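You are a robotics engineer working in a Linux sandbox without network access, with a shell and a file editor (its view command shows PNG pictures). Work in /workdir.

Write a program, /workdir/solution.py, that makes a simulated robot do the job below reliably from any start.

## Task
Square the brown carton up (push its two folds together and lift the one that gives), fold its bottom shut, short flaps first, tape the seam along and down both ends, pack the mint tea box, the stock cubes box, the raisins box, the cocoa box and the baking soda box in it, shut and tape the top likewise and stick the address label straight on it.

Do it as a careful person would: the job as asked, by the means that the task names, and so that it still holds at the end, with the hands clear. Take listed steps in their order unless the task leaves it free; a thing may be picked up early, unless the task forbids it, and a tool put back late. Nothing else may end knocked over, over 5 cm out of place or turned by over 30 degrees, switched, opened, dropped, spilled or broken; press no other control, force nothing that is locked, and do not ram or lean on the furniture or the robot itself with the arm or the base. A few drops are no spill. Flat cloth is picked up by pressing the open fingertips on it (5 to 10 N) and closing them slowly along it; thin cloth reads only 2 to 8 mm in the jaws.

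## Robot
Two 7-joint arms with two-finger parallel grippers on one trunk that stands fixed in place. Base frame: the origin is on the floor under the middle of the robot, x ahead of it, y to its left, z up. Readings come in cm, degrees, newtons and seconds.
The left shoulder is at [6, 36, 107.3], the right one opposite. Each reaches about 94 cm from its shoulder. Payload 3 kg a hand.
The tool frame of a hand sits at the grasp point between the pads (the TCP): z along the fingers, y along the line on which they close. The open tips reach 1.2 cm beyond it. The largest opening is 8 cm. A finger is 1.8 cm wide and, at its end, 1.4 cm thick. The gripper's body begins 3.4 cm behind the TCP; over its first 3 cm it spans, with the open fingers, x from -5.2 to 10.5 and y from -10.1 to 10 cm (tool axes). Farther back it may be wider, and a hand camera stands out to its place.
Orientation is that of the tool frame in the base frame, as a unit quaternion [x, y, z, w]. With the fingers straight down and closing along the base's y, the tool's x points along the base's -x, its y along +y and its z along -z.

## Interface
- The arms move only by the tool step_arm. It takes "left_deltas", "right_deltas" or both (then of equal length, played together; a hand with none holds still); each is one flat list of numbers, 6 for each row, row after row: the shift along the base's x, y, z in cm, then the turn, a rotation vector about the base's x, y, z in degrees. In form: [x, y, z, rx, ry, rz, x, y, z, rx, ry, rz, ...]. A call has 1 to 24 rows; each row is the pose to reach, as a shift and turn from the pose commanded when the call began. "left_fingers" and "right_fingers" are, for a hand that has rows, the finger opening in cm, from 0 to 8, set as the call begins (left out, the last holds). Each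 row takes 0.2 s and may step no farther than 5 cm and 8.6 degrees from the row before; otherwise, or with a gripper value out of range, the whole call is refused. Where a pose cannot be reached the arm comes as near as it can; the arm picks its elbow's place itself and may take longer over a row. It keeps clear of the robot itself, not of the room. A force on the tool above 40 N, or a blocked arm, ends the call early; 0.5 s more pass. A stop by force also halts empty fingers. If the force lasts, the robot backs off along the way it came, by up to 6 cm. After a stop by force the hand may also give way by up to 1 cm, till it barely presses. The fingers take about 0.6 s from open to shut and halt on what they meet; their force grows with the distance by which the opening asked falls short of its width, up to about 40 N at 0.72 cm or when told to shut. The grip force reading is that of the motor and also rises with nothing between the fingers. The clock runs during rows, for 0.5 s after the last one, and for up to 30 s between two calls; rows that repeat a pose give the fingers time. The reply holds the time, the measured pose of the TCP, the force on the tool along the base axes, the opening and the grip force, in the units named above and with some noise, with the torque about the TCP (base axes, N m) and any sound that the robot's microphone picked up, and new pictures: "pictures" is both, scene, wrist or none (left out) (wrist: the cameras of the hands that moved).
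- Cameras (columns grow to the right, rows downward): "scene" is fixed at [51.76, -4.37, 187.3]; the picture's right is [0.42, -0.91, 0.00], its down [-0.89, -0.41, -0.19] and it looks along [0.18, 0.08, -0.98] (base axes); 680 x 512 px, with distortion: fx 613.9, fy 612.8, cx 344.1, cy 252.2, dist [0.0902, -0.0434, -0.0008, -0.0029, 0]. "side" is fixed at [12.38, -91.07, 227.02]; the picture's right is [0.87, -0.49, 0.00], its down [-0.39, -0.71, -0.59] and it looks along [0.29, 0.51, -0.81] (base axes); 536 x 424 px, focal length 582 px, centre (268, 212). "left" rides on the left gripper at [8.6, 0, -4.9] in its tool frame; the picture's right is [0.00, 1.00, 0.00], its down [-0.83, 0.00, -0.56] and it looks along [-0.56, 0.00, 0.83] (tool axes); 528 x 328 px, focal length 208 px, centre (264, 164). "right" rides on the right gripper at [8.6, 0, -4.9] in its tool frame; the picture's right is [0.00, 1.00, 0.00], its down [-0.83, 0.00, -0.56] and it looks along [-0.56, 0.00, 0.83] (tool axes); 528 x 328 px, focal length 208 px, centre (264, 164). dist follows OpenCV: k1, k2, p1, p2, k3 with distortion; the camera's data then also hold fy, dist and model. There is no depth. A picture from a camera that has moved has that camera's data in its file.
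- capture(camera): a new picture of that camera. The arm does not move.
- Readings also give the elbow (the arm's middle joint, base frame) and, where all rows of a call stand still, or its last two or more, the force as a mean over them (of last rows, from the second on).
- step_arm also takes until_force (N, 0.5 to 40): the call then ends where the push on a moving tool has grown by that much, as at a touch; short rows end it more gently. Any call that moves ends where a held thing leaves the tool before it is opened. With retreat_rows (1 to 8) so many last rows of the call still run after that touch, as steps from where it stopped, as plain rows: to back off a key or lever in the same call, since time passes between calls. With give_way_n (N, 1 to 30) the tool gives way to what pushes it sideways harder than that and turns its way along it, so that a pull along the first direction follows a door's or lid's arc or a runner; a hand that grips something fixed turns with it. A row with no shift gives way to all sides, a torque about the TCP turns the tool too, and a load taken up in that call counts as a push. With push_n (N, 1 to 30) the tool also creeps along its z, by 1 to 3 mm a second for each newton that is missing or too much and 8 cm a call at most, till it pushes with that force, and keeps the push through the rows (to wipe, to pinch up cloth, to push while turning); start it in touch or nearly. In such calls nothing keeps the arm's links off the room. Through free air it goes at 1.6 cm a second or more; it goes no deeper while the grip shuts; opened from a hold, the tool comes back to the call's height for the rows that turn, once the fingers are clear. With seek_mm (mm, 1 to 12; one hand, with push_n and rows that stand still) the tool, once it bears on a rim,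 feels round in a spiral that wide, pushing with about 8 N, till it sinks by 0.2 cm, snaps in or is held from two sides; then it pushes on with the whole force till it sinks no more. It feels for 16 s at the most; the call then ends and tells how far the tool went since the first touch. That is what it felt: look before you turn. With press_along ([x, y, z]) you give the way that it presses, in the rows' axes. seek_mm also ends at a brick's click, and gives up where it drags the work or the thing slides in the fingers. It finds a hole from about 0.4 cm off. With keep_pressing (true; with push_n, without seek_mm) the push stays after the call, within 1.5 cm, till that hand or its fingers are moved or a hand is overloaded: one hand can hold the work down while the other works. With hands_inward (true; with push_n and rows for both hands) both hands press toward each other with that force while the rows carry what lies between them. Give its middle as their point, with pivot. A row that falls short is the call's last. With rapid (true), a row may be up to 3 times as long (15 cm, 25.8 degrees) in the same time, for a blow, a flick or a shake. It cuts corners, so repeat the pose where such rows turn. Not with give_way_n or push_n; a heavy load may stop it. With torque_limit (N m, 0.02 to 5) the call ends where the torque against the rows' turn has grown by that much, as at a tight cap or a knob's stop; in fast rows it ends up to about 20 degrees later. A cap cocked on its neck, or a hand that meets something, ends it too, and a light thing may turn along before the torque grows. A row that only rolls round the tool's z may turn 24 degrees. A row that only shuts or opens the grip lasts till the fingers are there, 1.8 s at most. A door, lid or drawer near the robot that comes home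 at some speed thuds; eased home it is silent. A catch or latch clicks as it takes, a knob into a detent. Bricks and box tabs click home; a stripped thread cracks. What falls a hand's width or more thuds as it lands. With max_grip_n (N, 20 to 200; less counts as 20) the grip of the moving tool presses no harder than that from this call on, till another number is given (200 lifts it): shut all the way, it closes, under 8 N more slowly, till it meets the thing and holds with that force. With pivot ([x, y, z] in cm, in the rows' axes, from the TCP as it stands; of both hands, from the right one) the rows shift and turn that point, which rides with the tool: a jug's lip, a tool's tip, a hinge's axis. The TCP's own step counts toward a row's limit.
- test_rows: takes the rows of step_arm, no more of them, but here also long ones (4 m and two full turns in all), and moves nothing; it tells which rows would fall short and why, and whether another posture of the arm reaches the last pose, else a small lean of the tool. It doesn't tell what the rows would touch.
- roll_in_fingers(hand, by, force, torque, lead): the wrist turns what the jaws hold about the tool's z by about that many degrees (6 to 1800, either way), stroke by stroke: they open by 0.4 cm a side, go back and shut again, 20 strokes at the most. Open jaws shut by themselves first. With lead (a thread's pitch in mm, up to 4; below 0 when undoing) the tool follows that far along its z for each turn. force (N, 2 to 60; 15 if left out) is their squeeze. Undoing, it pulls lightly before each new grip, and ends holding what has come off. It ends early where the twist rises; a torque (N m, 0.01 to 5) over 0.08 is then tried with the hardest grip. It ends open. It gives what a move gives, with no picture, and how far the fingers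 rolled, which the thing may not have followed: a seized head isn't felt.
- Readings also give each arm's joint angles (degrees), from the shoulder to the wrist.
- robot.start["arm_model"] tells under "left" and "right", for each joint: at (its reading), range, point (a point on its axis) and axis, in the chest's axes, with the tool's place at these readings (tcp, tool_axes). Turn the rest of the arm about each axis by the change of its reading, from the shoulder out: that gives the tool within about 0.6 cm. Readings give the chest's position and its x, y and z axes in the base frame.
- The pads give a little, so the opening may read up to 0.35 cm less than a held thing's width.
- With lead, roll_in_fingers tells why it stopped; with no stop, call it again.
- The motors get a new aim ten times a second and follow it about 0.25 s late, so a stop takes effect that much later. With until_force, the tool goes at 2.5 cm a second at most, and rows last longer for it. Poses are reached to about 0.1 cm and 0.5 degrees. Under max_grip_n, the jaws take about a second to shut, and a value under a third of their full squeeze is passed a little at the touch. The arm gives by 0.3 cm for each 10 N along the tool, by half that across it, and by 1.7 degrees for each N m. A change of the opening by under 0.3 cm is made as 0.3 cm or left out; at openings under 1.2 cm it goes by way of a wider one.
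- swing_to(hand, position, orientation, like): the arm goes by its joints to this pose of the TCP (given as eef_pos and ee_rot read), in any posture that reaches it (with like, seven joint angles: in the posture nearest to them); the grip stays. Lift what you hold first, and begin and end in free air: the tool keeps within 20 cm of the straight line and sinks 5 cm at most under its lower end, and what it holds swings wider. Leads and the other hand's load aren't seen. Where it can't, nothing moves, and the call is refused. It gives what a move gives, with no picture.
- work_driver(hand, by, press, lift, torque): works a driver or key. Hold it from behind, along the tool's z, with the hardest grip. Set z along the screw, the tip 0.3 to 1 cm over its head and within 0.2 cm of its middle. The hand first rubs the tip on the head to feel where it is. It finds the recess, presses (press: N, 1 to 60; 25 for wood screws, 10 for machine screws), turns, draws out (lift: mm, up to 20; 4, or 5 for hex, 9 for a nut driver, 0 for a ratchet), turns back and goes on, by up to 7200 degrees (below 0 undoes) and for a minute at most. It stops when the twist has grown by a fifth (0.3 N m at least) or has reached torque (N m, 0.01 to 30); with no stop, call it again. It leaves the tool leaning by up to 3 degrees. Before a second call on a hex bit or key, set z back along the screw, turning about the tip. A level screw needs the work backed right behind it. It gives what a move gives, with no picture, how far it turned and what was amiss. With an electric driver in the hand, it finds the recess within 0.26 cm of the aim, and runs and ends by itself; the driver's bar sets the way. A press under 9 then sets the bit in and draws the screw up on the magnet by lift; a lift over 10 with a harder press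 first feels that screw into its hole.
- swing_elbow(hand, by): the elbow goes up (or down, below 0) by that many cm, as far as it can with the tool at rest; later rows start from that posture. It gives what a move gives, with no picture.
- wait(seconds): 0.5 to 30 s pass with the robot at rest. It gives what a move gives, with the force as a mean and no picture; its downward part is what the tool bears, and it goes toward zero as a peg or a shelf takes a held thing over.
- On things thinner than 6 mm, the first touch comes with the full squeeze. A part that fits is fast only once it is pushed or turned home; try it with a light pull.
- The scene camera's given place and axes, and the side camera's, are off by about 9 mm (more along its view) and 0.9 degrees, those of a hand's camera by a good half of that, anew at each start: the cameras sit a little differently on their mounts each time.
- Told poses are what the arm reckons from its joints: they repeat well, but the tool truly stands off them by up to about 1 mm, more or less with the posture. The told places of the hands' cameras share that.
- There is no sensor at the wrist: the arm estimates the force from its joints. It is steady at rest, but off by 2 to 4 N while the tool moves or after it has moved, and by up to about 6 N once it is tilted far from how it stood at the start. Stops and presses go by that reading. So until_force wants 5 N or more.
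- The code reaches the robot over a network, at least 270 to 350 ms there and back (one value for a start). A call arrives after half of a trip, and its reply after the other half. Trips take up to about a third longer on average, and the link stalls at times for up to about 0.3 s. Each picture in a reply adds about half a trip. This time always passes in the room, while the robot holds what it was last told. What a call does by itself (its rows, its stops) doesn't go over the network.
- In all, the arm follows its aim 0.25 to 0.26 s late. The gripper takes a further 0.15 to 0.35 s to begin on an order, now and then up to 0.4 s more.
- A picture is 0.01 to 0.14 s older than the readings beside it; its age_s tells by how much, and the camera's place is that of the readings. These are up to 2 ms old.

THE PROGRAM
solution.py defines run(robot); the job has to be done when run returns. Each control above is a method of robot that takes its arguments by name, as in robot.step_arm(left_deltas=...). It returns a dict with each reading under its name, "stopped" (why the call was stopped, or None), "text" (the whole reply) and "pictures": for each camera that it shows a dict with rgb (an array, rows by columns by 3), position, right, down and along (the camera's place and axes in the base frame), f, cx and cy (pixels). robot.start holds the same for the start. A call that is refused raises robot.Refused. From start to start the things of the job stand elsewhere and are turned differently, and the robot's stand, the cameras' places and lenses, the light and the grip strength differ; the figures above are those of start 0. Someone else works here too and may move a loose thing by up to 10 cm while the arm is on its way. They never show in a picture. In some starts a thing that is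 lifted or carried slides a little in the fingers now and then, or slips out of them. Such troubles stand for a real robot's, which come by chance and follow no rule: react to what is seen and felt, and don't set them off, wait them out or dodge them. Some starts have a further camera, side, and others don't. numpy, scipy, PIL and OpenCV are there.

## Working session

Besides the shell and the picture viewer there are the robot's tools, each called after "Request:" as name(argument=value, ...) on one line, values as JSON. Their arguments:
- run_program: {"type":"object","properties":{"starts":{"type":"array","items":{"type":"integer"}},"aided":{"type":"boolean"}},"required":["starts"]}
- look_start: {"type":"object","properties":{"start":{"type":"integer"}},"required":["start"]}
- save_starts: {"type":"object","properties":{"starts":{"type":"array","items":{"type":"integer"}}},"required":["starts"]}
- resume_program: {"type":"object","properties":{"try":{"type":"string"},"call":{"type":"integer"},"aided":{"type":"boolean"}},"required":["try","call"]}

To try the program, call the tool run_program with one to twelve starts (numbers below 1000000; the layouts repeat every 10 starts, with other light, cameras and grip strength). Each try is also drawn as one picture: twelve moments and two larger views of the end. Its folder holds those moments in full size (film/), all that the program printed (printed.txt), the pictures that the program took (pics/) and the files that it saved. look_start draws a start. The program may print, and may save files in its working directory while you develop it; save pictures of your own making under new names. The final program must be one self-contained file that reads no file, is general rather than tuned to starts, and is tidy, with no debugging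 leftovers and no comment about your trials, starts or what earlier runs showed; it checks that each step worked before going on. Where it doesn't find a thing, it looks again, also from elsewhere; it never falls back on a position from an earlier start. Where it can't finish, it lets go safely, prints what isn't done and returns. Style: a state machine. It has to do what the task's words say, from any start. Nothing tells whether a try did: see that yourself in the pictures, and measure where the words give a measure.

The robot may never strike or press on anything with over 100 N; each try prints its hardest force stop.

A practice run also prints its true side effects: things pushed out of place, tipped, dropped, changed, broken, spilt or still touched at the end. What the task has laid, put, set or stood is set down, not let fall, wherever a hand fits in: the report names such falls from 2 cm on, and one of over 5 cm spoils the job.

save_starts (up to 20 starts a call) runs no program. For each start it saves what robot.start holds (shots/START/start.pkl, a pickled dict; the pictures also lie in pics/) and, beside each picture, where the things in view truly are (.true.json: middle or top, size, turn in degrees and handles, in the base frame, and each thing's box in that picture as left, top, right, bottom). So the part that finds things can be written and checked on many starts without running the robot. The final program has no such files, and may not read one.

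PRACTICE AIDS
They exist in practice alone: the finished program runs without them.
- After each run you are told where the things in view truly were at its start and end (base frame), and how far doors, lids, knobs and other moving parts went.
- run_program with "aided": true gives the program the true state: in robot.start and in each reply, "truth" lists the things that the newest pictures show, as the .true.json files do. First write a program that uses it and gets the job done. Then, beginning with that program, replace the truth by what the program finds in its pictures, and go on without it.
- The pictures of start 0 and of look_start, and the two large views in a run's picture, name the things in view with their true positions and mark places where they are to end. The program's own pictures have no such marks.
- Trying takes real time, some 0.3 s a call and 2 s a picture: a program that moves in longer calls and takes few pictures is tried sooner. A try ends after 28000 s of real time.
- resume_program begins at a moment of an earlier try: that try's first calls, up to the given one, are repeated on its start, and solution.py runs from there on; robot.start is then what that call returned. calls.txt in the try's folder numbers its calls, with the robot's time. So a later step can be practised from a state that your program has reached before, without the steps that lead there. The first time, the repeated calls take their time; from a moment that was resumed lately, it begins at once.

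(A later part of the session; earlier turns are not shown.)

View /workdir/v/a.png

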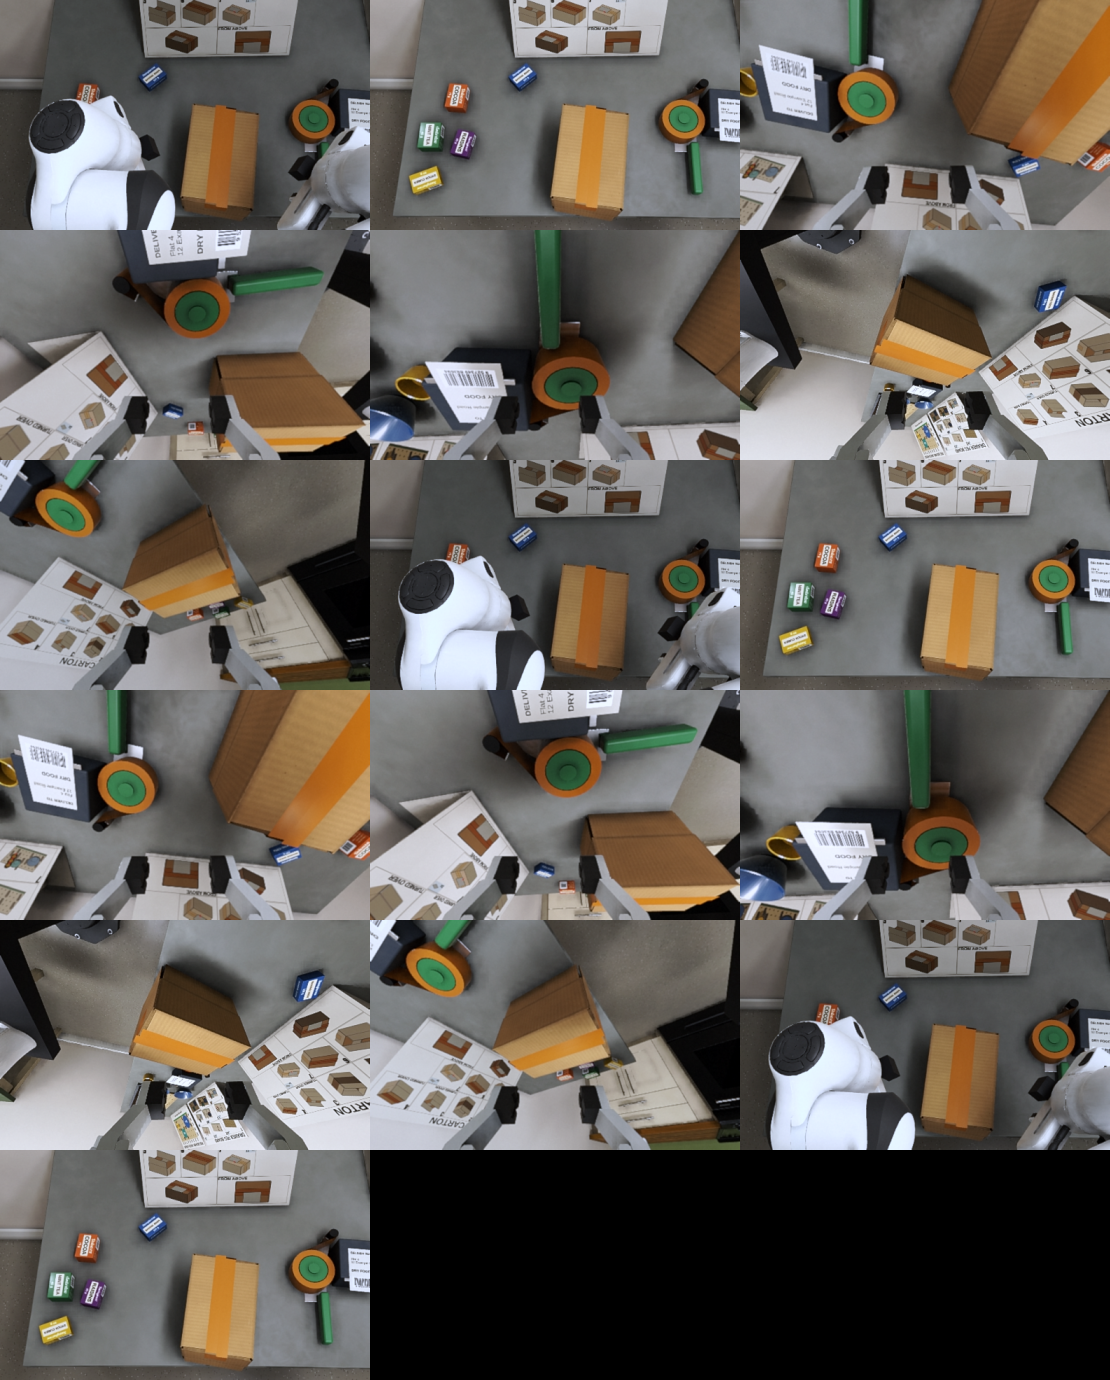

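```bash
cd /workdir; wc -l src/*.py; cat src/a_head.py src/b_shapes.py
```

```text
   105 src/a_head.py
   178 src/b_shapes.py
   258 src/c_arms.py
   276 src/d_vision.py
  1158 src/e_job.py
  1975 total
"""Makes up a carton, packs it, tapes it and labels it with a two-armed robot.

Lengths are in cm, angles in degrees and forces in N; poses are 4 x 4 matrices in the base frame.
The file holds, in this order: geometry, the shapes of the things, the arms, vision, and the job as a state machine.
"""
import collections
import dataclasses
import itertools
import re

import cv2
import numpy as np
from scipy.optimize import nnls
from scipy.spatial.transform import Rotation

# ---------------------------------------------------------------------------------------------------------- geometry

X, Y, Z = np.eye(3)


def unit(v):
    return np.asarray(v, float) / np.linalg.norm(v)


def turn(axis, degrees):
    return cv2.Rodrigues(unit(axis) * np.radians(degrees))[0]


def rotvec(R):
    return np.degrees(Rotation.from_matrix(R).as_rotvec())


def axes(z, x):
    """The rotation with this z axis and with its x axis as near to x as can be."""
    z = unit(z)
    x = unit(x - np.dot(x, z) * z)
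    return np.column_stack([x, np.cross(z, x), z])


def pose(p=(0, 0, 0), R=np.eye(3)):
    T = np.eye(4)
    T[:3, :3], T[:3, 3] = R, p
    return T


def level(x, y, yaw, z):
    return pose((x, y, z), turn(Z, yaw))


def yaw_of(T):
    return np.degrees(np.arctan2(T[1, 0], T[0, 0]))


def apply(T, points):
    return np.asarray(points, float) @ T[:3, :3].T + T[:3, 3]


def shifted(T, by):
    return pose(T[:3, 3] + by, T[:3, :3])


def gap(A, B):
    """The distance and the angle between two poses."""
    return np.linalg.norm(B[:3, 3] - A[:3, 3]), np.linalg.norm(rotvec(B[:3, :3] @ A[:3, :3].T))


def close(A, B, length, degrees):
    far, angle = gap(A, B)
    return far < length and angle < degrees


def blend(A, B, share):
    swing = cv2.Rodrigues(np.radians(share * rotvec(B[:3, :3] @ A[:3, :3].T)))[0]
    return pose(A[:3, 3] + share * (B[:3, 3] - A[:3, 3]), swing @ A[:3, :3])


def sin(degrees):
    return np.sin(np.radians(degrees))


def cos(degrees):
    return np.cos(np.radians(degrees))


def wrap(angle, period=360):
    return (angle + period / 2) % period - period / 2


def block(xs, ys, zs):
    return np.array(list(itertools.product(xs, ys, zs)), float)


def distance(a, b):
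    """The distance between two convex solids, each given by its corners; 0 where they overlap."""
    middle, weight = a.mean(axis=0), 300.0
    sums = weight * np.repeat(np.eye(2), [len(a), len(b)], axis=1)
    return nnls(np.vstack([np.vstack([a - middle, middle - b]).T, sums]), [0, 0, 0, weight, weight], maxiter=2000)[1]


def clearance(solids, others):
    return min((distance(a, b) for a in solids for b in others), default=np.inf)


DOWN = axes(-Z, -X)

# ------------------------------------------------------------------------------------------------------------ shapes
# A shape is a list of convex parts, each given by its corners and its tint.

TABLE = 74.0
LONG, WIDE, HIGH, FLAP, CARD = 22.0, 15.0, 10.1, 7.6, 0.35
LONG_HINGE, SHORT_HINGE = HIGH / 2, HIGH / 2 - 0.3
TOP = LONG_HINGE + CARD / 2
BOTTOM_UP, UPRIGHT = TABLE + LONG_HINGE + FLAP, TABLE + TOP
BOXES = {"mint tea": (7.0, 5.5, 4.0), "stock cubes": (7.2, 4.8, 2.6), "raisins": (6.8, 4.6, 3.2),
         "cocoa": (7.0, 5.0, 4.0), "baking soda": (6.6, 4.6, 3.0)}
HUES = {"mint tea": 134, "stock cubes": 49, "raisins": -77, "cocoa": 17, "baking soda": -138,
        "card": 35, "roll": 28, "handle": 139}
GAINS = {"mint tea": 3, "raisins": 3, "baking soda": 1.4, "handle": 3}
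GUN_HEIGHT, ROLL, ROLL_RADIUS = 76.9, np.array([13.0, 2.6, 0]), 5.45
ROLLER, ROLLER_RADIUS = np.array([23.5, -3.3, 0]), 1.25
BUTT, BUTT_TO_NOSE = np.array([-3.6, 0, 0]), 28.2
LABEL_HEIGHT, LABEL_LONG, LABEL_WIDE = 81.5, 11.4, 7.6
LYING = axes(-X, -Y)
TIP, FINGER = 1.25, 1.45


class Thing:
    """Something on the table. Its numbers begin with x, y and yaw; turns are the yaws to try when it is searched for."""
    turns = range(-45, 46, 5)

    def __init__(self, name, numbers, height):
        self.name, self.numbers, self.height = name, np.array(numbers, float), height
        self.spread = np.array([2.0, 2.0, 8.0])

    def pose(self, numbers=None):
        return level(*(self.numbers if numbers is None else numbers)[:3], self.height)

    def guesses(self):
        return [self.numbers]

    def shape(self, numbers=None):
        numbers = self.numbers if numbers is None else numbers
        return placed(self.pose(numbers), self.parts(numbers))

    def solids(self, numbers=None):
        return solids_of(self.shape(numbers))


class Carton(Thing):
    """x runs along the seam and z through the tube. After the yaw come the angle at a corner and those of the four
    flaps at the z end: long, short, long, short from -y on. Without a height it lies on a long wall."""

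    def __init__(self, numbers, height=None):
        super().__init__("carton", numbers, height)
        self.spread = np.array([3.0, 3.0, 5.0, 0.1, 0.1, 0.1, 0.1, 0.1])

    def pose(self, numbers=None):
        x, y, yaw, corner = (self.numbers if numbers is None else numbers)[:4]
        if self.height:
            return level(x, y, yaw, self.height)
        return pose((x, y, TABLE + CARD + WIDE / 2 * sin(corner)), turn(Z, yaw) @ LYING)

    def parts(self, numbers):
        side = WIDE * np.array([cos(numbers[3]), sin(numbers[3]), 0])
        corners = np.array([0 * X, LONG * X, LONG * X + side, side]) - (LONG * X + side) / 2
        parts = []
        for k, (length, hinge) in enumerate(2 * [(LONG, LONG_HINGE), (WIDE, SHORT_HINGE)]):
            along = unit(corners[(k + 1) % 4] - corners[k])
            inward = np.cross(Z, along)
            middle = corners[k] + along * length / 2 - inward * CARD / 2
            parts.append(middle + centred(length, CARD, 2 * hinge) @ [along, inward, Z])
            for up, angle in ((Z, numbers[4 + k]), (-Z, 90 if self.height == UPRIGHT else 0)):
                frame = [along, inward * cos(angle) - up * sin(angle), up * cos(angle) + inward * sin(angle)]
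                parts.append(middle + up * hinge + (centred(length - 0.6, CARD, FLAP) + Z * FLAP / 2) @ frame)
        return [(part, "card") for part in parts]


class Box(Thing):
    turns = range(0, 180, 12)

    def __init__(self, name, numbers):
        self.size = np.array(BOXES[name])
        super().__init__(name, numbers, TABLE + self.size[2] / 2)

    def parts(self, _):
        return [(centred(*self.size), self.name)]


class Gun(Thing):
    """The tape gun round the middle of its handle, x toward the roller. It lies on the plate at its -z side."""
    HEAD = [block((17, 24.8), (-4.6, 2), (-2.9, 2.9)), block((5.5, 17), (-1.5, 4.3), (-2.9, -2.6))]

    def __init__(self, numbers):
        super().__init__("tape gun", numbers, GUN_HEIGHT)

    def parts(self, _=None):
        rim = [ROLL + ROLL_RADIUS * np.array([cos(a), sin(a), 0]) + z * Z for a in range(0, 360, 12) for z in (-2.4, 2.4)]
        handle = [np.vstack([block(long, (-1.1, 1.1), (-1, 1)), block(long, (-0.45, 0.45), (-1.6, 1.6))])
                  for long in ((-5.3, -3), (-3, 6.9))]
        butt = block((-5.9,), (-0.45, 0.45), (-1, 1))
        return [(np.array(rim), "roll"), (np.vstack([handle[0], butt]), "handle"), (handle[1], "handle")]

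    def solids(self, numbers=None):
        return super().solids(numbers) + [apply(self.pose(numbers), solid) for solid in self.HEAD]


class Fallen:
    """A thing in any attitude: after the yaw come its pitch, its roll and how far it is off the table."""
    ATTITUDES = ()

    def guesses(self):
        return [[*self.numbers[:3], *attitude] for attitude in self.ATTITUDES]

    def pose(self, numbers=None):
        x, y, yaw, pitch, roll, lift = self.numbers if numbers is None else numbers
        R = turn(Z, yaw) @ turn(Y, pitch) @ turn(X, roll)
        return pose((x, y, TABLE + lift - (self.corners @ R[2]).min()), R)


class FallenGun(Fallen, Gun):
    ATTITUDES = list(itertools.product((-15, 0, 20, 45), range(0, 360, 45), [0]))
    turns = range(0, 360, 10)

    def __init__(self, gun):
        super().__init__([*gun.numbers[:2], wrap(gun.numbers[2]), 0, 0, 0])
        self.spread = np.array([2.0, 2.0, 8.0, 10.0, 20.0, 1.0])
        self.corners = np.vstack(solids_of(self.parts()) + self.HEAD)


class FallenBox(Fallen, Box):
    ATTITUDES = [(0, 0, 0), (0, 90, 0), (90, 0, 0), (0, 0, 3.5), (0, 40, 0), (0, -40, 0), (35, 0, 0), (-35, 0, 0)]

    def __init__(self, box):
        super().__init__(box.name, [*box.numbers[:3], 0, 0, 0])
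        self.spread = np.array([2.0, 2.0, 8.0, 5.0, 5.0, 0.5])
        self.corners = centred(*self.size)


class Label(Thing):
    """The label on its feeder, x along it and away from the end that stands out."""

    def __init__(self, numbers, height=LABEL_HEIGHT):
        super().__init__("label", numbers, height)

    def parts(self, _=None):
        return [(block((-LABEL_LONG / 2, LABEL_LONG / 2), (-LABEL_WIDE / 2, LABEL_WIDE / 2), (0,)), "white")]

    def solids(self, numbers=None):
        return [apply(self.pose(numbers), block((-3.3, 8.5), (-6, 6), (-7.5, 0)))]


def placed(T, shape):
    return [(apply(T, corners), tint) for corners, tint in shape]


def centred(*size):
    return block(*[(-side / 2, side / 2) for side in size])


def hand_solids(opening):
    """The fingers, the body, the block on its back, the camera and the wrist, in the tool frame."""
    fingers = [np.vstack([block((-0.95, 0.95), (s * opening / 2, s * (opening / 2 + FINGER)), (TIP,)),
                          block((-1.1, 1.1), (s * opening / 2, s * (opening / 2 + 2.7)), (-3.4,))]) for s in (-1, 1)]
    body = np.vstack([block((-2.0, 2.0), (-10.2, 10.2), (-3.4,)), block((-3.0, 3.0), (-10.2, 10.2), (-11.0,))])
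    return fingers + [body, block((-5.2, -2.6), (-1.7, 1.7), (-4.5, -8.3)),
                      block((7.9, 10.7), (-1.5, 1.5), (-4.8, -8.2)), block((-5, 5), (-5, 5), (-12, -26))]


def solids_of(shape):
    return [corners for corners, _ in shape]


def hand_at(opening, *poses):
    """The room that a hand takes up at a pose, or on a straight way through several."""
    return [np.vstack([apply(T, solid) for T in poses]) for solid in hand_solids(opening)]


def tip_on(R, point, normal, opening=0.0, finger=0):
    """The pose at which the fingertips, or the one on this side of the tool's y, touch a plane at a point."""
    facing = np.clip(5 * R.T @ normal, -1, 1)
    middle, half = (finger * (opening + FINGER) / 2, FINGER / 2) if finger else (0, opening / 2 + FINGER)
    return pose(point - R @ [-0.95 * facing[0], middle - half * facing[1], TIP], R)
```

```bash
cd /workdir; sed -n 1,420p src/e_job.py
```

```text
# ----------------------------------------------------------------------------------------------------------- the job

STEPS = ("square the carton up", "fold its bottom shut", "tape its bottom", "pack the boxes", "fold its top shut",
         "tape its top", "stick the label on")
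TRIES, VISITS = 7, 40
SEAM = -12
LABEL_PLACE = pose((0, 3.4, TOP))
GUN_GRASP, GUN_OPENING = pose((5.6, 0, -0.9), DOWN), 4.2
PRESS, TAIL, SLIDE_NOISE = 0.35, 4.9, 0.65
HOLDS = {"near": (turn(Y, -15) @ DOWN, -9, 0), "beside": (turn(X, -45) @ axes(-Z, Y), 6, 5),
         "middle": (turn(X, -35) @ axes(-Z, Y), 4, 0)}
BACK_EDGE = 95
BACK_OF_TABLE = np.vstack([block((BACK_EDGE + 0.7 * up, 125), (-60, 60), (TABLE + up,)) for up in (0, 25)])
PACK_LEAN = 26
HOVER = 8
END = LONG / 2 + CARD
PINCH_PITCH, LAY_PITCH = 30, 42
SPREAD_OPEN = (-52, -22, -52, -22)
PARKED = {hand: pose((36, 34 * side, 106), DOWN) for hand, side in SIDES.items()}
PARKED_POSTURE = [0, -46, 0, 161, 0, 66, 0]
TAPING_POSTURE = {"right": [2, 44, 19, 70, 92, 54, 63]}
HOLDING_POSTURE = [14, 28, 0, 108, 77, 54, -135]
PEELING_POSTURE = [0, 5, 0, 155, 0, -20, -90]
LAYING_POSTURE = [12, 20, 30, 110, -74, 44, 15]


@dataclasses.dataclass
class Held:
    """A thing in a hand: the hand's pose in the thing's frame, the width gripped and the opening that frees it."""
    thing: Thing
    grasp: np.ndarray
    width: float
    opening: float


def inward_of(flap):
    return turn(Z, 90 * flap) @ Y


def leaning(flap, lean, camera):
    """Fingers down with the camera to this side, and the wrist leant out over a flap's hinge."""
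    return turn(np.cross(inward_of(flap), Z), lean) @ axes(-Z, camera)


def flap_contact(flap, angle, reach, face=1):
    """A point on a flap's outer (1) or inner (-1) face and the normal there, in the carton's frame."""
    inward = inward_of(flap)
    hinge = -inward * (WIDE, LONG)[flap % 2] / 2 + Z * (LONG_HINGE, SHORT_HINGE)[flap % 2]
    outside = Z * sin(angle) - inward * cos(angle)
    return hinge + reach * (inward * sin(angle) + Z * cos(angle)) + outside * CARD * (face > 0), face * outside


def level_slope(corner):
    """The slope of the lower long wall at which both folds of a half-opened carton are equally high."""
    return np.degrees(np.arctan2(WIDE * sin(corner), LONG + WIDE * cos(corner)))


def on_folds(corner, slope, squeeze, slide=0.0, sink=0.0, lean=(0, 0)):
    """Both hands on the folds of a carton that is being opened, in the frame of the flat carton on the table."""
    low = np.array([0, (WIDE - LONG) / 2 + slide, CARD - sink])
    out = Y * (0.3 * sin(corner / 2) - squeeze)
    left = low + LONG * np.array([0, cos(slope), sin(slope)]) + out
    right = low + WIDE * np.array([0, -cos(corner - slope), sin(corner - slope)]) - out
    upright = {"left": axes(-Z, Y), "right": turn(Z, -70) @ DOWN}
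    tilt = {"left": turn(X, -lean[0]), "right": turn(X, lean[1])}
    return {"left": pose(left + tilt["left"] @ [0, 0.9, 1.0], tilt["left"] @ upright["left"]),
            "right": pose(right + tilt["right"] @ [0, -1.32, 0.5], tilt["right"] @ upright["right"])}


def gun_grasp(slid):
    return pose((-slid[0], 0, slid[1])) @ GUN_GRASP @ pose(R=turn(Y, slid[2]))


def gun_at(corner, x, height, tilt):
    """The tape gun with its roller along the end walls and over the seam, this high above the top; tilt 0 is straight down."""
    R = turn(Z, corner - 90) @ axes(-Y, sin(tilt) * X - cos(tilt) * Z)
    return pose(np.array([x, 0, TOP + height]) - R @ ROLLER, R)


def on_butt(angle, camera):
    """The hand that lets the gun down by its butt, this far from upright, in the frame of the lying gun."""
    out, up = 1.15 * BUTT_TO_NOSE * (1 - sin(angle)), BUTT_TO_NOSE * cos(angle) + TABLE - GUN_HEIGHT
    return pose(BUTT + [out, 0, up], turn(Y, -45 * cos(angle)) @ axes(-Z, camera))


def on_long_walls(turned, squeeze, lift):
    """Both hands on the long walls of a carton that is being turned over, in the frame of its place on the table."""
    height = np.interp(turned, [0, 180], [BOTTOM_UP - 1.6, UPRIGHT + 1.6]) - TABLE + lift
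    hands = {}
    for hand, side in SIDES.items():
        R = turn(Y, turned) @ axes(-side * Y, -Z) @ turn(Y, np.interp(turned, [0, 180], [36, -30]))
        hands[hand] = tip_on(R, np.array([0, side * (WIDE / 2 + CARD - squeeze), height]), side * Y)
    return hands


def on_label(past, height, pitch=LAY_PITCH):
    """The hand with its fingertips this far past the label's near end and this high above it, in the label's frame."""
    R = turn(Y, -pitch) @ axes(-Z, -Y)
    return pose(np.array([past - LABEL_LONG / 2, 0, height]) - TIP * R[:, 2], R)


def ways_of(stances, frame=np.eye(4)):
    return {hand: [frame @ stance[hand] for stance in stances] for hand in stances[0]}


def goals_of(frame, stance):
    return {hand: frame @ T for hand, T in stance.items()}


class Job:
    """Each state is a method that does one step, checks it and returns the next state."""

    def __init__(self, robot):
        self.arms = Arms(robot)
        self.lenses = {camera: np.zeros(7) for camera in ("scene",) + HANDS}
        self.carton = Carton([70, 4, 0, 2, 0, 0, 0, 0])
        self.gun, self.label = Gun([66, -25, 0]), Label([66, -38, 0])
        self.boxes = [Box(name, [72, 30, 0]) for name in BOXES]
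        self.stacks, self.held, self.steps = {1: [], -1: []}, {}, list(STEPS)
        self.edge = self.left_limit = self.spot = self.gun_home = self.at_hand = self.interrupted = None
        self.slid = self.seen = np.zeros(5)
        self.taped = self.peeled = False

    # Looking

    def view(self, camera):
        picture = self.arms.robot.capture(camera=camera)["pictures"][camera]
        return View(picture, self.lenses[camera], self.arms.solids(forearms=camera == "scene"))

    def things(self):
        return [self.carton, self.gun, self.label] + self.boxes

    def obstacles(self, *but):
        return [solid for thing in self.things() if thing not in but for solid in thing.solids()]

    def floor(self):
        """A height at which a hand passes over everything."""
        return np.vstack(self.obstacles())[:, 2].max() + 2.5

    def travel(self, goals, like=None, **options):
        """Takes hands to their goals over everything, but a load as low as the things on its way allow."""
        for hand in self.held if list(self.held) == list(goals) else ():
            others = self.obstacles(self.held[hand].thing)
            for floor in np.arange(TABLE + 2.5, self.floor(), 3):
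                way = self.arms.route(hand, goals[hand], floor, (like or {}).get(hand))
                if way and self.arms.clears(hand, way[:-1], others) and self.arms.apart({hand: way}):
                    if self.arms.move({hand: way}, ARM_LIMITS, **options):
                        return
                    break
        self.arms.travel(goals, self.floor(), like=like, **options)

    def park(self, *hands):
        """Takes hands out of the way, and their arms back to an easy posture if they have drifted from it."""
        self.travel({hand: PARKED[hand] for hand in hands or HANDS})
        for hand in hands or HANDS:
            if hand not in self.held and np.abs(self.arms.read(hand, "joint angles") - PARKED_POSTURE).max() > 22:
                self.arms.swing(hand, PARKED[hand], PARKED_POSTURE)

    def views_from(self, target, stations):
        """The views of hands that look at the target from these azimuths (each to its own side), elevations and distances."""
        goals = {}
        for hand, (azimuth, elevation, away) in stations.items():
            tries = (view_pose(target, SIDES[hand] * min(azimuth + by, 170), elevation - by / 4, away + by / 5)
                     for by in range(0, 120, 10))
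            T = next((T for T in tries if self.arms.reaches(hand, T)), None)
            if T is not None:
                goals[hand] = self.arms.raised(hand, T, self.floor())
        if goals:
            self.travel(goals)
        return [self.view(hand) for hand in goals]

    def look_for(self, thing, views, hands, radius=14):
        """Finds a thing in these views, or else from above and from other sides."""
        taken = [BACK_OF_TABLE + 3 * X] + (self.carton.solids() + self.gun.solids() if thing in self.boxes else [])
        if locate(thing, views, radius, taken):
            return
        self.park()
        views = [self.view("scene")]
        for station, hand in itertools.product(((160, 55, 34), (110, 45, 34)), hands):
            if locate(thing, views, 28, taken):
                return
            views = self.views_from(thing.pose()[:3, 3], {hand: station}) + views
            self.park(hand)
        expect(locate(thing, views, 28, taken), f"the {thing.name} is not to be seen")

    def look_at_carton(self, corner=3.0, flaps=(6, 6, 6, 6)):
        """Measures the carton from both sides; corner and flaps say how far those angles may be from the expected."""
        self.carton.spread[3:] = corner, *flaps
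        middle = self.carton.pose()[:3, 3]
        views = self.views_from(middle, {hand: (120 + side * self.carton.numbers[2], 42, 36) for hand, side in SIDES.items()})
        views.insert(0, self.view("scene"))
        self.look_for(self.carton, views, HANDS)
        for flap in (4, 6) if flaps[0] >= 15 else ():
            now = self.carton.numbers
            fits = [fit(self.carton.shape, np.r_[now[:flap], angle, now[flap + 1:]], self.carton.spread, views)
                    for angle in (now[flap], -55, -20, 15, 50)]
            self.carton.numbers = max(fits, key=lambda fitted: fitted[1] + 0.04 * (fitted is fits[0]))[0]
        return views

    def approach_carton(self, stance, **options):
        """Takes the hands to a stance at the carton and makes sure from there that the carton has stayed in its place."""
        self.travel(stance(), **options)
        if not self.carton_in_place():
            self.look_at_carton()
            self.travel(stance(), **options)

    def carton_in_place(self):
        _, support = fit(self.carton.shape, self.carton.numbers, self.carton.spread / 20, [self.view("scene")], reaches=(3, 3))
        return support > LIKELY

    def take_carton(self):
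        """Presses both hands on the standing carton's long walls; returns how far on_long_walls has turned for that."""
        turned = 180 * (self.carton.height == UPRIGHT)
        like = dict.fromkeys(HANDS, HOLDING_POSTURE + turned * np.eye(7)[6])
        self.park()
        self.approach_carton(lambda: goals_of(self.flat_frame(), on_long_walls(turned, -3, 0.1)), opening=8, like=like)
        for hand in HANDS:
            self.arms.lift_elbow(hand)
        self.arms.move(goals_of(self.flat_frame(), on_long_walls(turned, -0.3, 0)), step=1, hold=2)
        self.arms.move(goals_of(self.flat_frame(), on_long_walls(turned, 0.4, 0)), step=0.4, hold=3)
        return turned

    def bring_carton_back(self):
        """Slides the standing carton back to its spot if it has left it."""
        if not close(self.flat_frame(), self.flat_frame(self.spot), 2.5, 7):
            turned = self.take_carton()
            frames = [blend(self.flat_frame(), self.flat_frame(self.spot), share) for share in np.linspace(0, 1, 6)]
            self.arms.move(ways_of([goals_of(T, on_long_walls(turned, 0.4, 0.1)) for T in frames]), step=1, degrees=2, hold=2)
            self.carton.numbers[:3] = self.spot
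            self.arms.move(goals_of(self.flat_frame(), on_long_walls(turned, -4, 0.1)), step=1.5)
            self.look_at_carton()

    def flat_frame(self, numbers=None):
        return level(*(self.carton.numbers if numbers is None else numbers)[:3], TABLE)

    # Holding

    def take(self, hand, thing, width, opening, force=HARDEST):
        """Shuts the fingers on a thing of this width."""
        self.held[hand] = Held(thing, None, width, opening)
        self.note_grasp(hand, np.linalg.inv(thing.pose()) @ self.arms.aim[hand])
        self.arms.grip(hand, 0, force)
        expect(self.holds(hand) and abs(self.arms.read(hand, "opening") - width) < 0.6, f"the {thing.name} is not in the fingers")

    def reach_and_take(self, hand, thing, grasp, *grip):
        """Goes along the fingers to a grasp, given in the thing's frame, and takes the thing."""
        T = thing.pose() @ grasp
        self.arms.move({hand: T @ pose(-Z * 4.5)}, step=2.5)
        expect(not self.arms.touch(hand, T, step=0.6, force=10), f"the fingers do not get round the {thing.name}")
        self.take(hand, thing, *grip)

    def note_grasp(self, hand, grasp):
        thing, self.held[hand].grasp = self.held[hand].thing, grasp
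        self.arms.load[hand] = [apply(np.linalg.inv(thing.pose() @ grasp), solid) for solid in thing.solids()]

    def holds(self, hand):
        return self.arms.read(hand, "opening") > max(self.held[hand].width / 2, self.held[hand].width - 2) - 0.1

    def let_go(self, hand):
        self.arms.load[hand] = []
        self.arms.grip(hand, self.held.pop(hand).opening)

    def set_down(self, hand, T):
        """Carries what the hand holds to this pose of the hand, lowers it until it stands, lets go and draws back."""
        self.travel({hand: shifted(T, Z * 3)}, step=3.5, degrees=7)
        expect(self.holds(hand), f"the {self.held[hand].thing.name} has left the fingers")
        self.arms.touch(hand, shifted(T, -Z * 1.5), step=0.2, force=7)
        self.let_go(hand)
        self.arms.move({hand: self.arms.aim[hand] @ pose(-Z * 5)}, step=2)

    def has_room(self, hand, opening, obstacles, *way):
        """Whether the arm reaches these poses, and it and the hand are clear of the table and the obstacles on the way."""
        rooms = [solid for leg in zip(way, way[1:]) for solid in hand_at(opening, *leg)]
        return (np.vstack(rooms)[:, 2].min() > TABLE + 0.4 and self.arms.reaches(hand, *way)
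                and clearance(rooms + [self.arms.forearm(hand, T) for T in way], obstacles) > 0.5)

    def presses_on(self, hand, point, opening, obstacles):
        """The poses in which the fingertips can press on a point from above."""
        for lean, camera, side in itertools.product((0, 15, 28, 40, 55), (-X, X), (0, 22, -22, 45, -45, 68, -68, 90)):
            T = tip_on(turn(Z, side) @ turn(Y, -lean) @ axes(-Z, camera), point, Z, opening)
            if self.has_room(hand, opening, obstacles, T, shifted(T, Z * 15)):
                yield T

    def fallen_grasp(self, hand, thing, across, centre, out, opening, way_up):
        """Takes the hand over a grasp that closes across an axis of a thing, this far out from a centre; returns it or None."""
        others, down = self.obstacles(thing) + [BACK_OF_TABLE], -thing.pose()[2, :3]
        for lean, side in itertools.product((0, 15, -15, 30, -30, 45, -45), (1, -1)):
            along = turn(across, lean) @ unit(down - (down @ across) * across)
            grasp = pose(centre - out * along, axes(along, side * np.cross(across, along)))
            T = thing.pose() @ grasp
            if (clearance(hand_at(opening, T), thing.solids()) > 0.3
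                    and self.has_room(hand, opening, others, T @ pose(-Z * HOVER), T, *(shifted(T, by) for by in way_up))):
                self.travel({hand: T @ pose(-Z * HOVER)}, opening=opening)
                return grasp
        return None

    def drag(self, hand, T, motions):
        """Presses the fingertips on a thing and takes it through these motions over the table."""
        expect(self.arms.touch(hand, shifted(T, -Z * 2), step=0.4, force=6), "the fingers meet nothing")
        T, press = self.arms.aim[hand], dict(push_n=13, press_along=[0, 0, -1], keep_pressing=True)
        self.arms.move({hand: T}, hold=4, **press)
        self.arms.move({hand: [motion @ T for motion in motions]}, step=1, degrees=4, **press)
        self.arms.shift([hand], Z * 6, step=2)
        self.arms.aim[hand] = self.arms.at(hand)

    # Boxes

    def grasps(self, box, packing):
        """Poses of the left hand round a box, in its frame, with their openings.

        For packing it is taken high up and off its middle, so that the hand fits into the carton with it.
        """
        back, depth = (5.4 - box.size[0] / 2, 1.0) if packing else (0, min(1.8, box.size[2] - 1.3))
        for lean in (PACK_LEAN,) if packing else (0, 15, 28, 40, 50, -15):
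            for quarter in (0, 2) if packing else range(4):
                R = turn(Z, 90 * quarter) @ turn(Y, -lean) @ axes(-Z, X)
                tips = turn(Z, 90 * quarter) @ [-back, 0, box.size[2] / 2 - depth]
                yield pose(tips - TIP * R[:, 2], R), min(box.size[1 - quarter % 2] + 2, 8)

    def can_take(self, T, opening, obstacles):
        return self.has_room("left", opening, obstacles, T, shifted(T, Z * 22))

    def usable_grasps(self, box, packing, obstacles, numbers=None):
        return (grasp for grasp in self.grasps(box, packing) if self.can_take(box.pose(numbers) @ grasp[0], grasp[1], obstacles))

    def easiest_grasps(self, box, packing):
        grasps = self.usable_grasps(box, packing, self.obstacles(box))
        return sorted(grasps, key=lambda grasp: self.arms.strain("left", box.pose() @ grasp[0]))

    def hover(self, box, grasp, opening):
        """Takes the left hand over a box and looks at it from there; returns whether it stands where it was thought to."""
        before, self.at_hand = box.pose(), self.boxes.index(box)
        self.travel({"left": shifted(before @ grasp, Z * HOVER)}, opening=opening)
        self.look_for(box, [self.view("left")], ["left"])
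        return close(before, box.pose(), 1.5, 10) and gap(self.arms.aim["left"], before @ grasp)[0] < HOVER + 1

    def pick(self, box, grasp, opening):
        """Takes a box, unless it turns out to stand elsewhere."""
        if not self.hover(box, grasp, opening):
            return False
        T = box.pose() @ grasp
        self.arms.move({"left": [shifted(T, Z * 5), shifted(T, Z * 3)]}, step=2)
        expect(not self.arms.touch("left", T, step=0.6, force=10), f"the fingers do not get round the {box.name} box")
        self.take("left", box, np.abs(grasp[:3, 1]) @ box.size, opening)
        self.arms.shift(["left"], Z * 5, step=2)
        return True

    def on_table(self, place):
        return self.edge + 5 < place[0] < 94 and place[1] < self.left_limit + 1

    def drag_box(self, box):
        """Drags a box to the nearest place where the fingers get round it; returns whether there is a way."""
        others = self.obstacles(box)
        presses = list(self.presses_on("left", apply(box.pose(), Z * box.size[2] / 2), 0, others))
        for far, way in itertools.product((4, 7, 10, 14), range(0, 360, 30)):
            by = far * np.array([cos(way), sin(way), 0])
            numbers = box.numbers + by
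            swept = np.vstack(box.solids(box.numbers + by / 4) + box.solids(numbers))
            if (presses and self.on_table(numbers) and clearance([swept], others) > 0.5
                    and any(self.usable_grasps(box, False, others, numbers))):
                for T in presses:
                    if self.has_room("left", 0, others, T, shifted(T, by)):
                        if self.hover(box, np.linalg.inv(box.pose()) @ T, 0):
                            self.drag("left", T, [pose(by)])
                            box.numbers = numbers
                        return True
        return False

    def places_for(self, box):
        """Places and turns for a box on the table, the nearest first."""
        places = [[x, y] for x in np.arange(self.edge + 6, 86, 2.0) for y in np.arange(self.left_limit, self.spot[1] + 18, -2.0)]
        places.sort(key=lambda place: np.hypot(*(place - box.numbers[:2])) - 2 * min(place[1] - self.spot[1], 28))
        yaws = sorted(range(0, 360, 45), key=lambda yaw: abs(wrap(yaw - box.numbers[2])))
        return [np.array([*place, yaw]) for place in places for yaw in yaws]

    def move_aside(self, box, keep_out):
        """Sets a box down clear of some solids and where the hand can take it for packing; returns whether there is a way."""
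        others, later = self.obstacles(box), self.obstacles(box, self.carton) + self.opened_carton().solids()
        grasps = self.easiest_grasps(box, False)
        for room, numbers in itertools.product((3, 1), self.places_for(box) if grasps else ()):
            if clearance(box.solids(numbers), others + keep_out) > room and any(self.usable_grasps(box, True, later, numbers)):
                for grasp, opening in grasps:
                    T = box.pose(numbers) @ grasp
                    if self.can_take(T, opening, others) and self.arms.strain("left", T) < 60 / room:
                        if self.pick(box, grasp, opening):
                            self.set_down("left", T)
                            box.numbers = numbers
                        return True
        return False

    def lay_flat(self, box):
        """Takes a fallen box and sets it down on the table, leaning toward its broad side; returns whether it could."""
        others, upright = self.obstacles(box), np.abs(box.pose()[2, :3])
        across = Y if upright[1] < 0.5 else X
        width = across @ box.size
        grasp = self.fallen_grasp("left", box, across, 0 * Z, upright @ box.size / 2 - 0.9, min(width + 2, 8), [Z * 12])
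        for numbers, over in itertools.product(self.places_for(box) if grasp is not None else (), (0, 180)):
            R = turn(Z, numbers[2]) @ turn(across, over)
            along = R @ grasp[:3, 2]
            R = turn(np.cross(Z, along) + 1e-9 * X, np.clip(np.degrees(np.arccos(-along[2])) - 50, 0, 42)) @ R
            leant = pose((*numbers[:2], TABLE - (box.corners @ R[2]).min()), R)
            T = leant @ grasp
            if (clearance([apply(leant, box.corners)], others) > 3
                    and self.has_room("left", 8, others, T, T @ pose(-Z * 5), shifted(T, Z * 12))):
                self.reach_and_take("left", box, grasp, width, min(width + 2, 8))
                self.set_down("left", T)
                box.numbers[:3] = numbers
                return True
        return False

    def next_side(self):
        """The side of the carton for the next box that leaves both stacks lowest in the end."""
        def highest(sides):
            return max(sum(stack) + sum(box.size[2] for box, its_side in zip(self.boxes, sides) if its_side == side)
                       for side, stack in self.stacks.items())

        return min(itertools.product(self.stacks, repeat=len(self.boxes)), key=highest)[0]

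    def stack(self, box, grasp):
```

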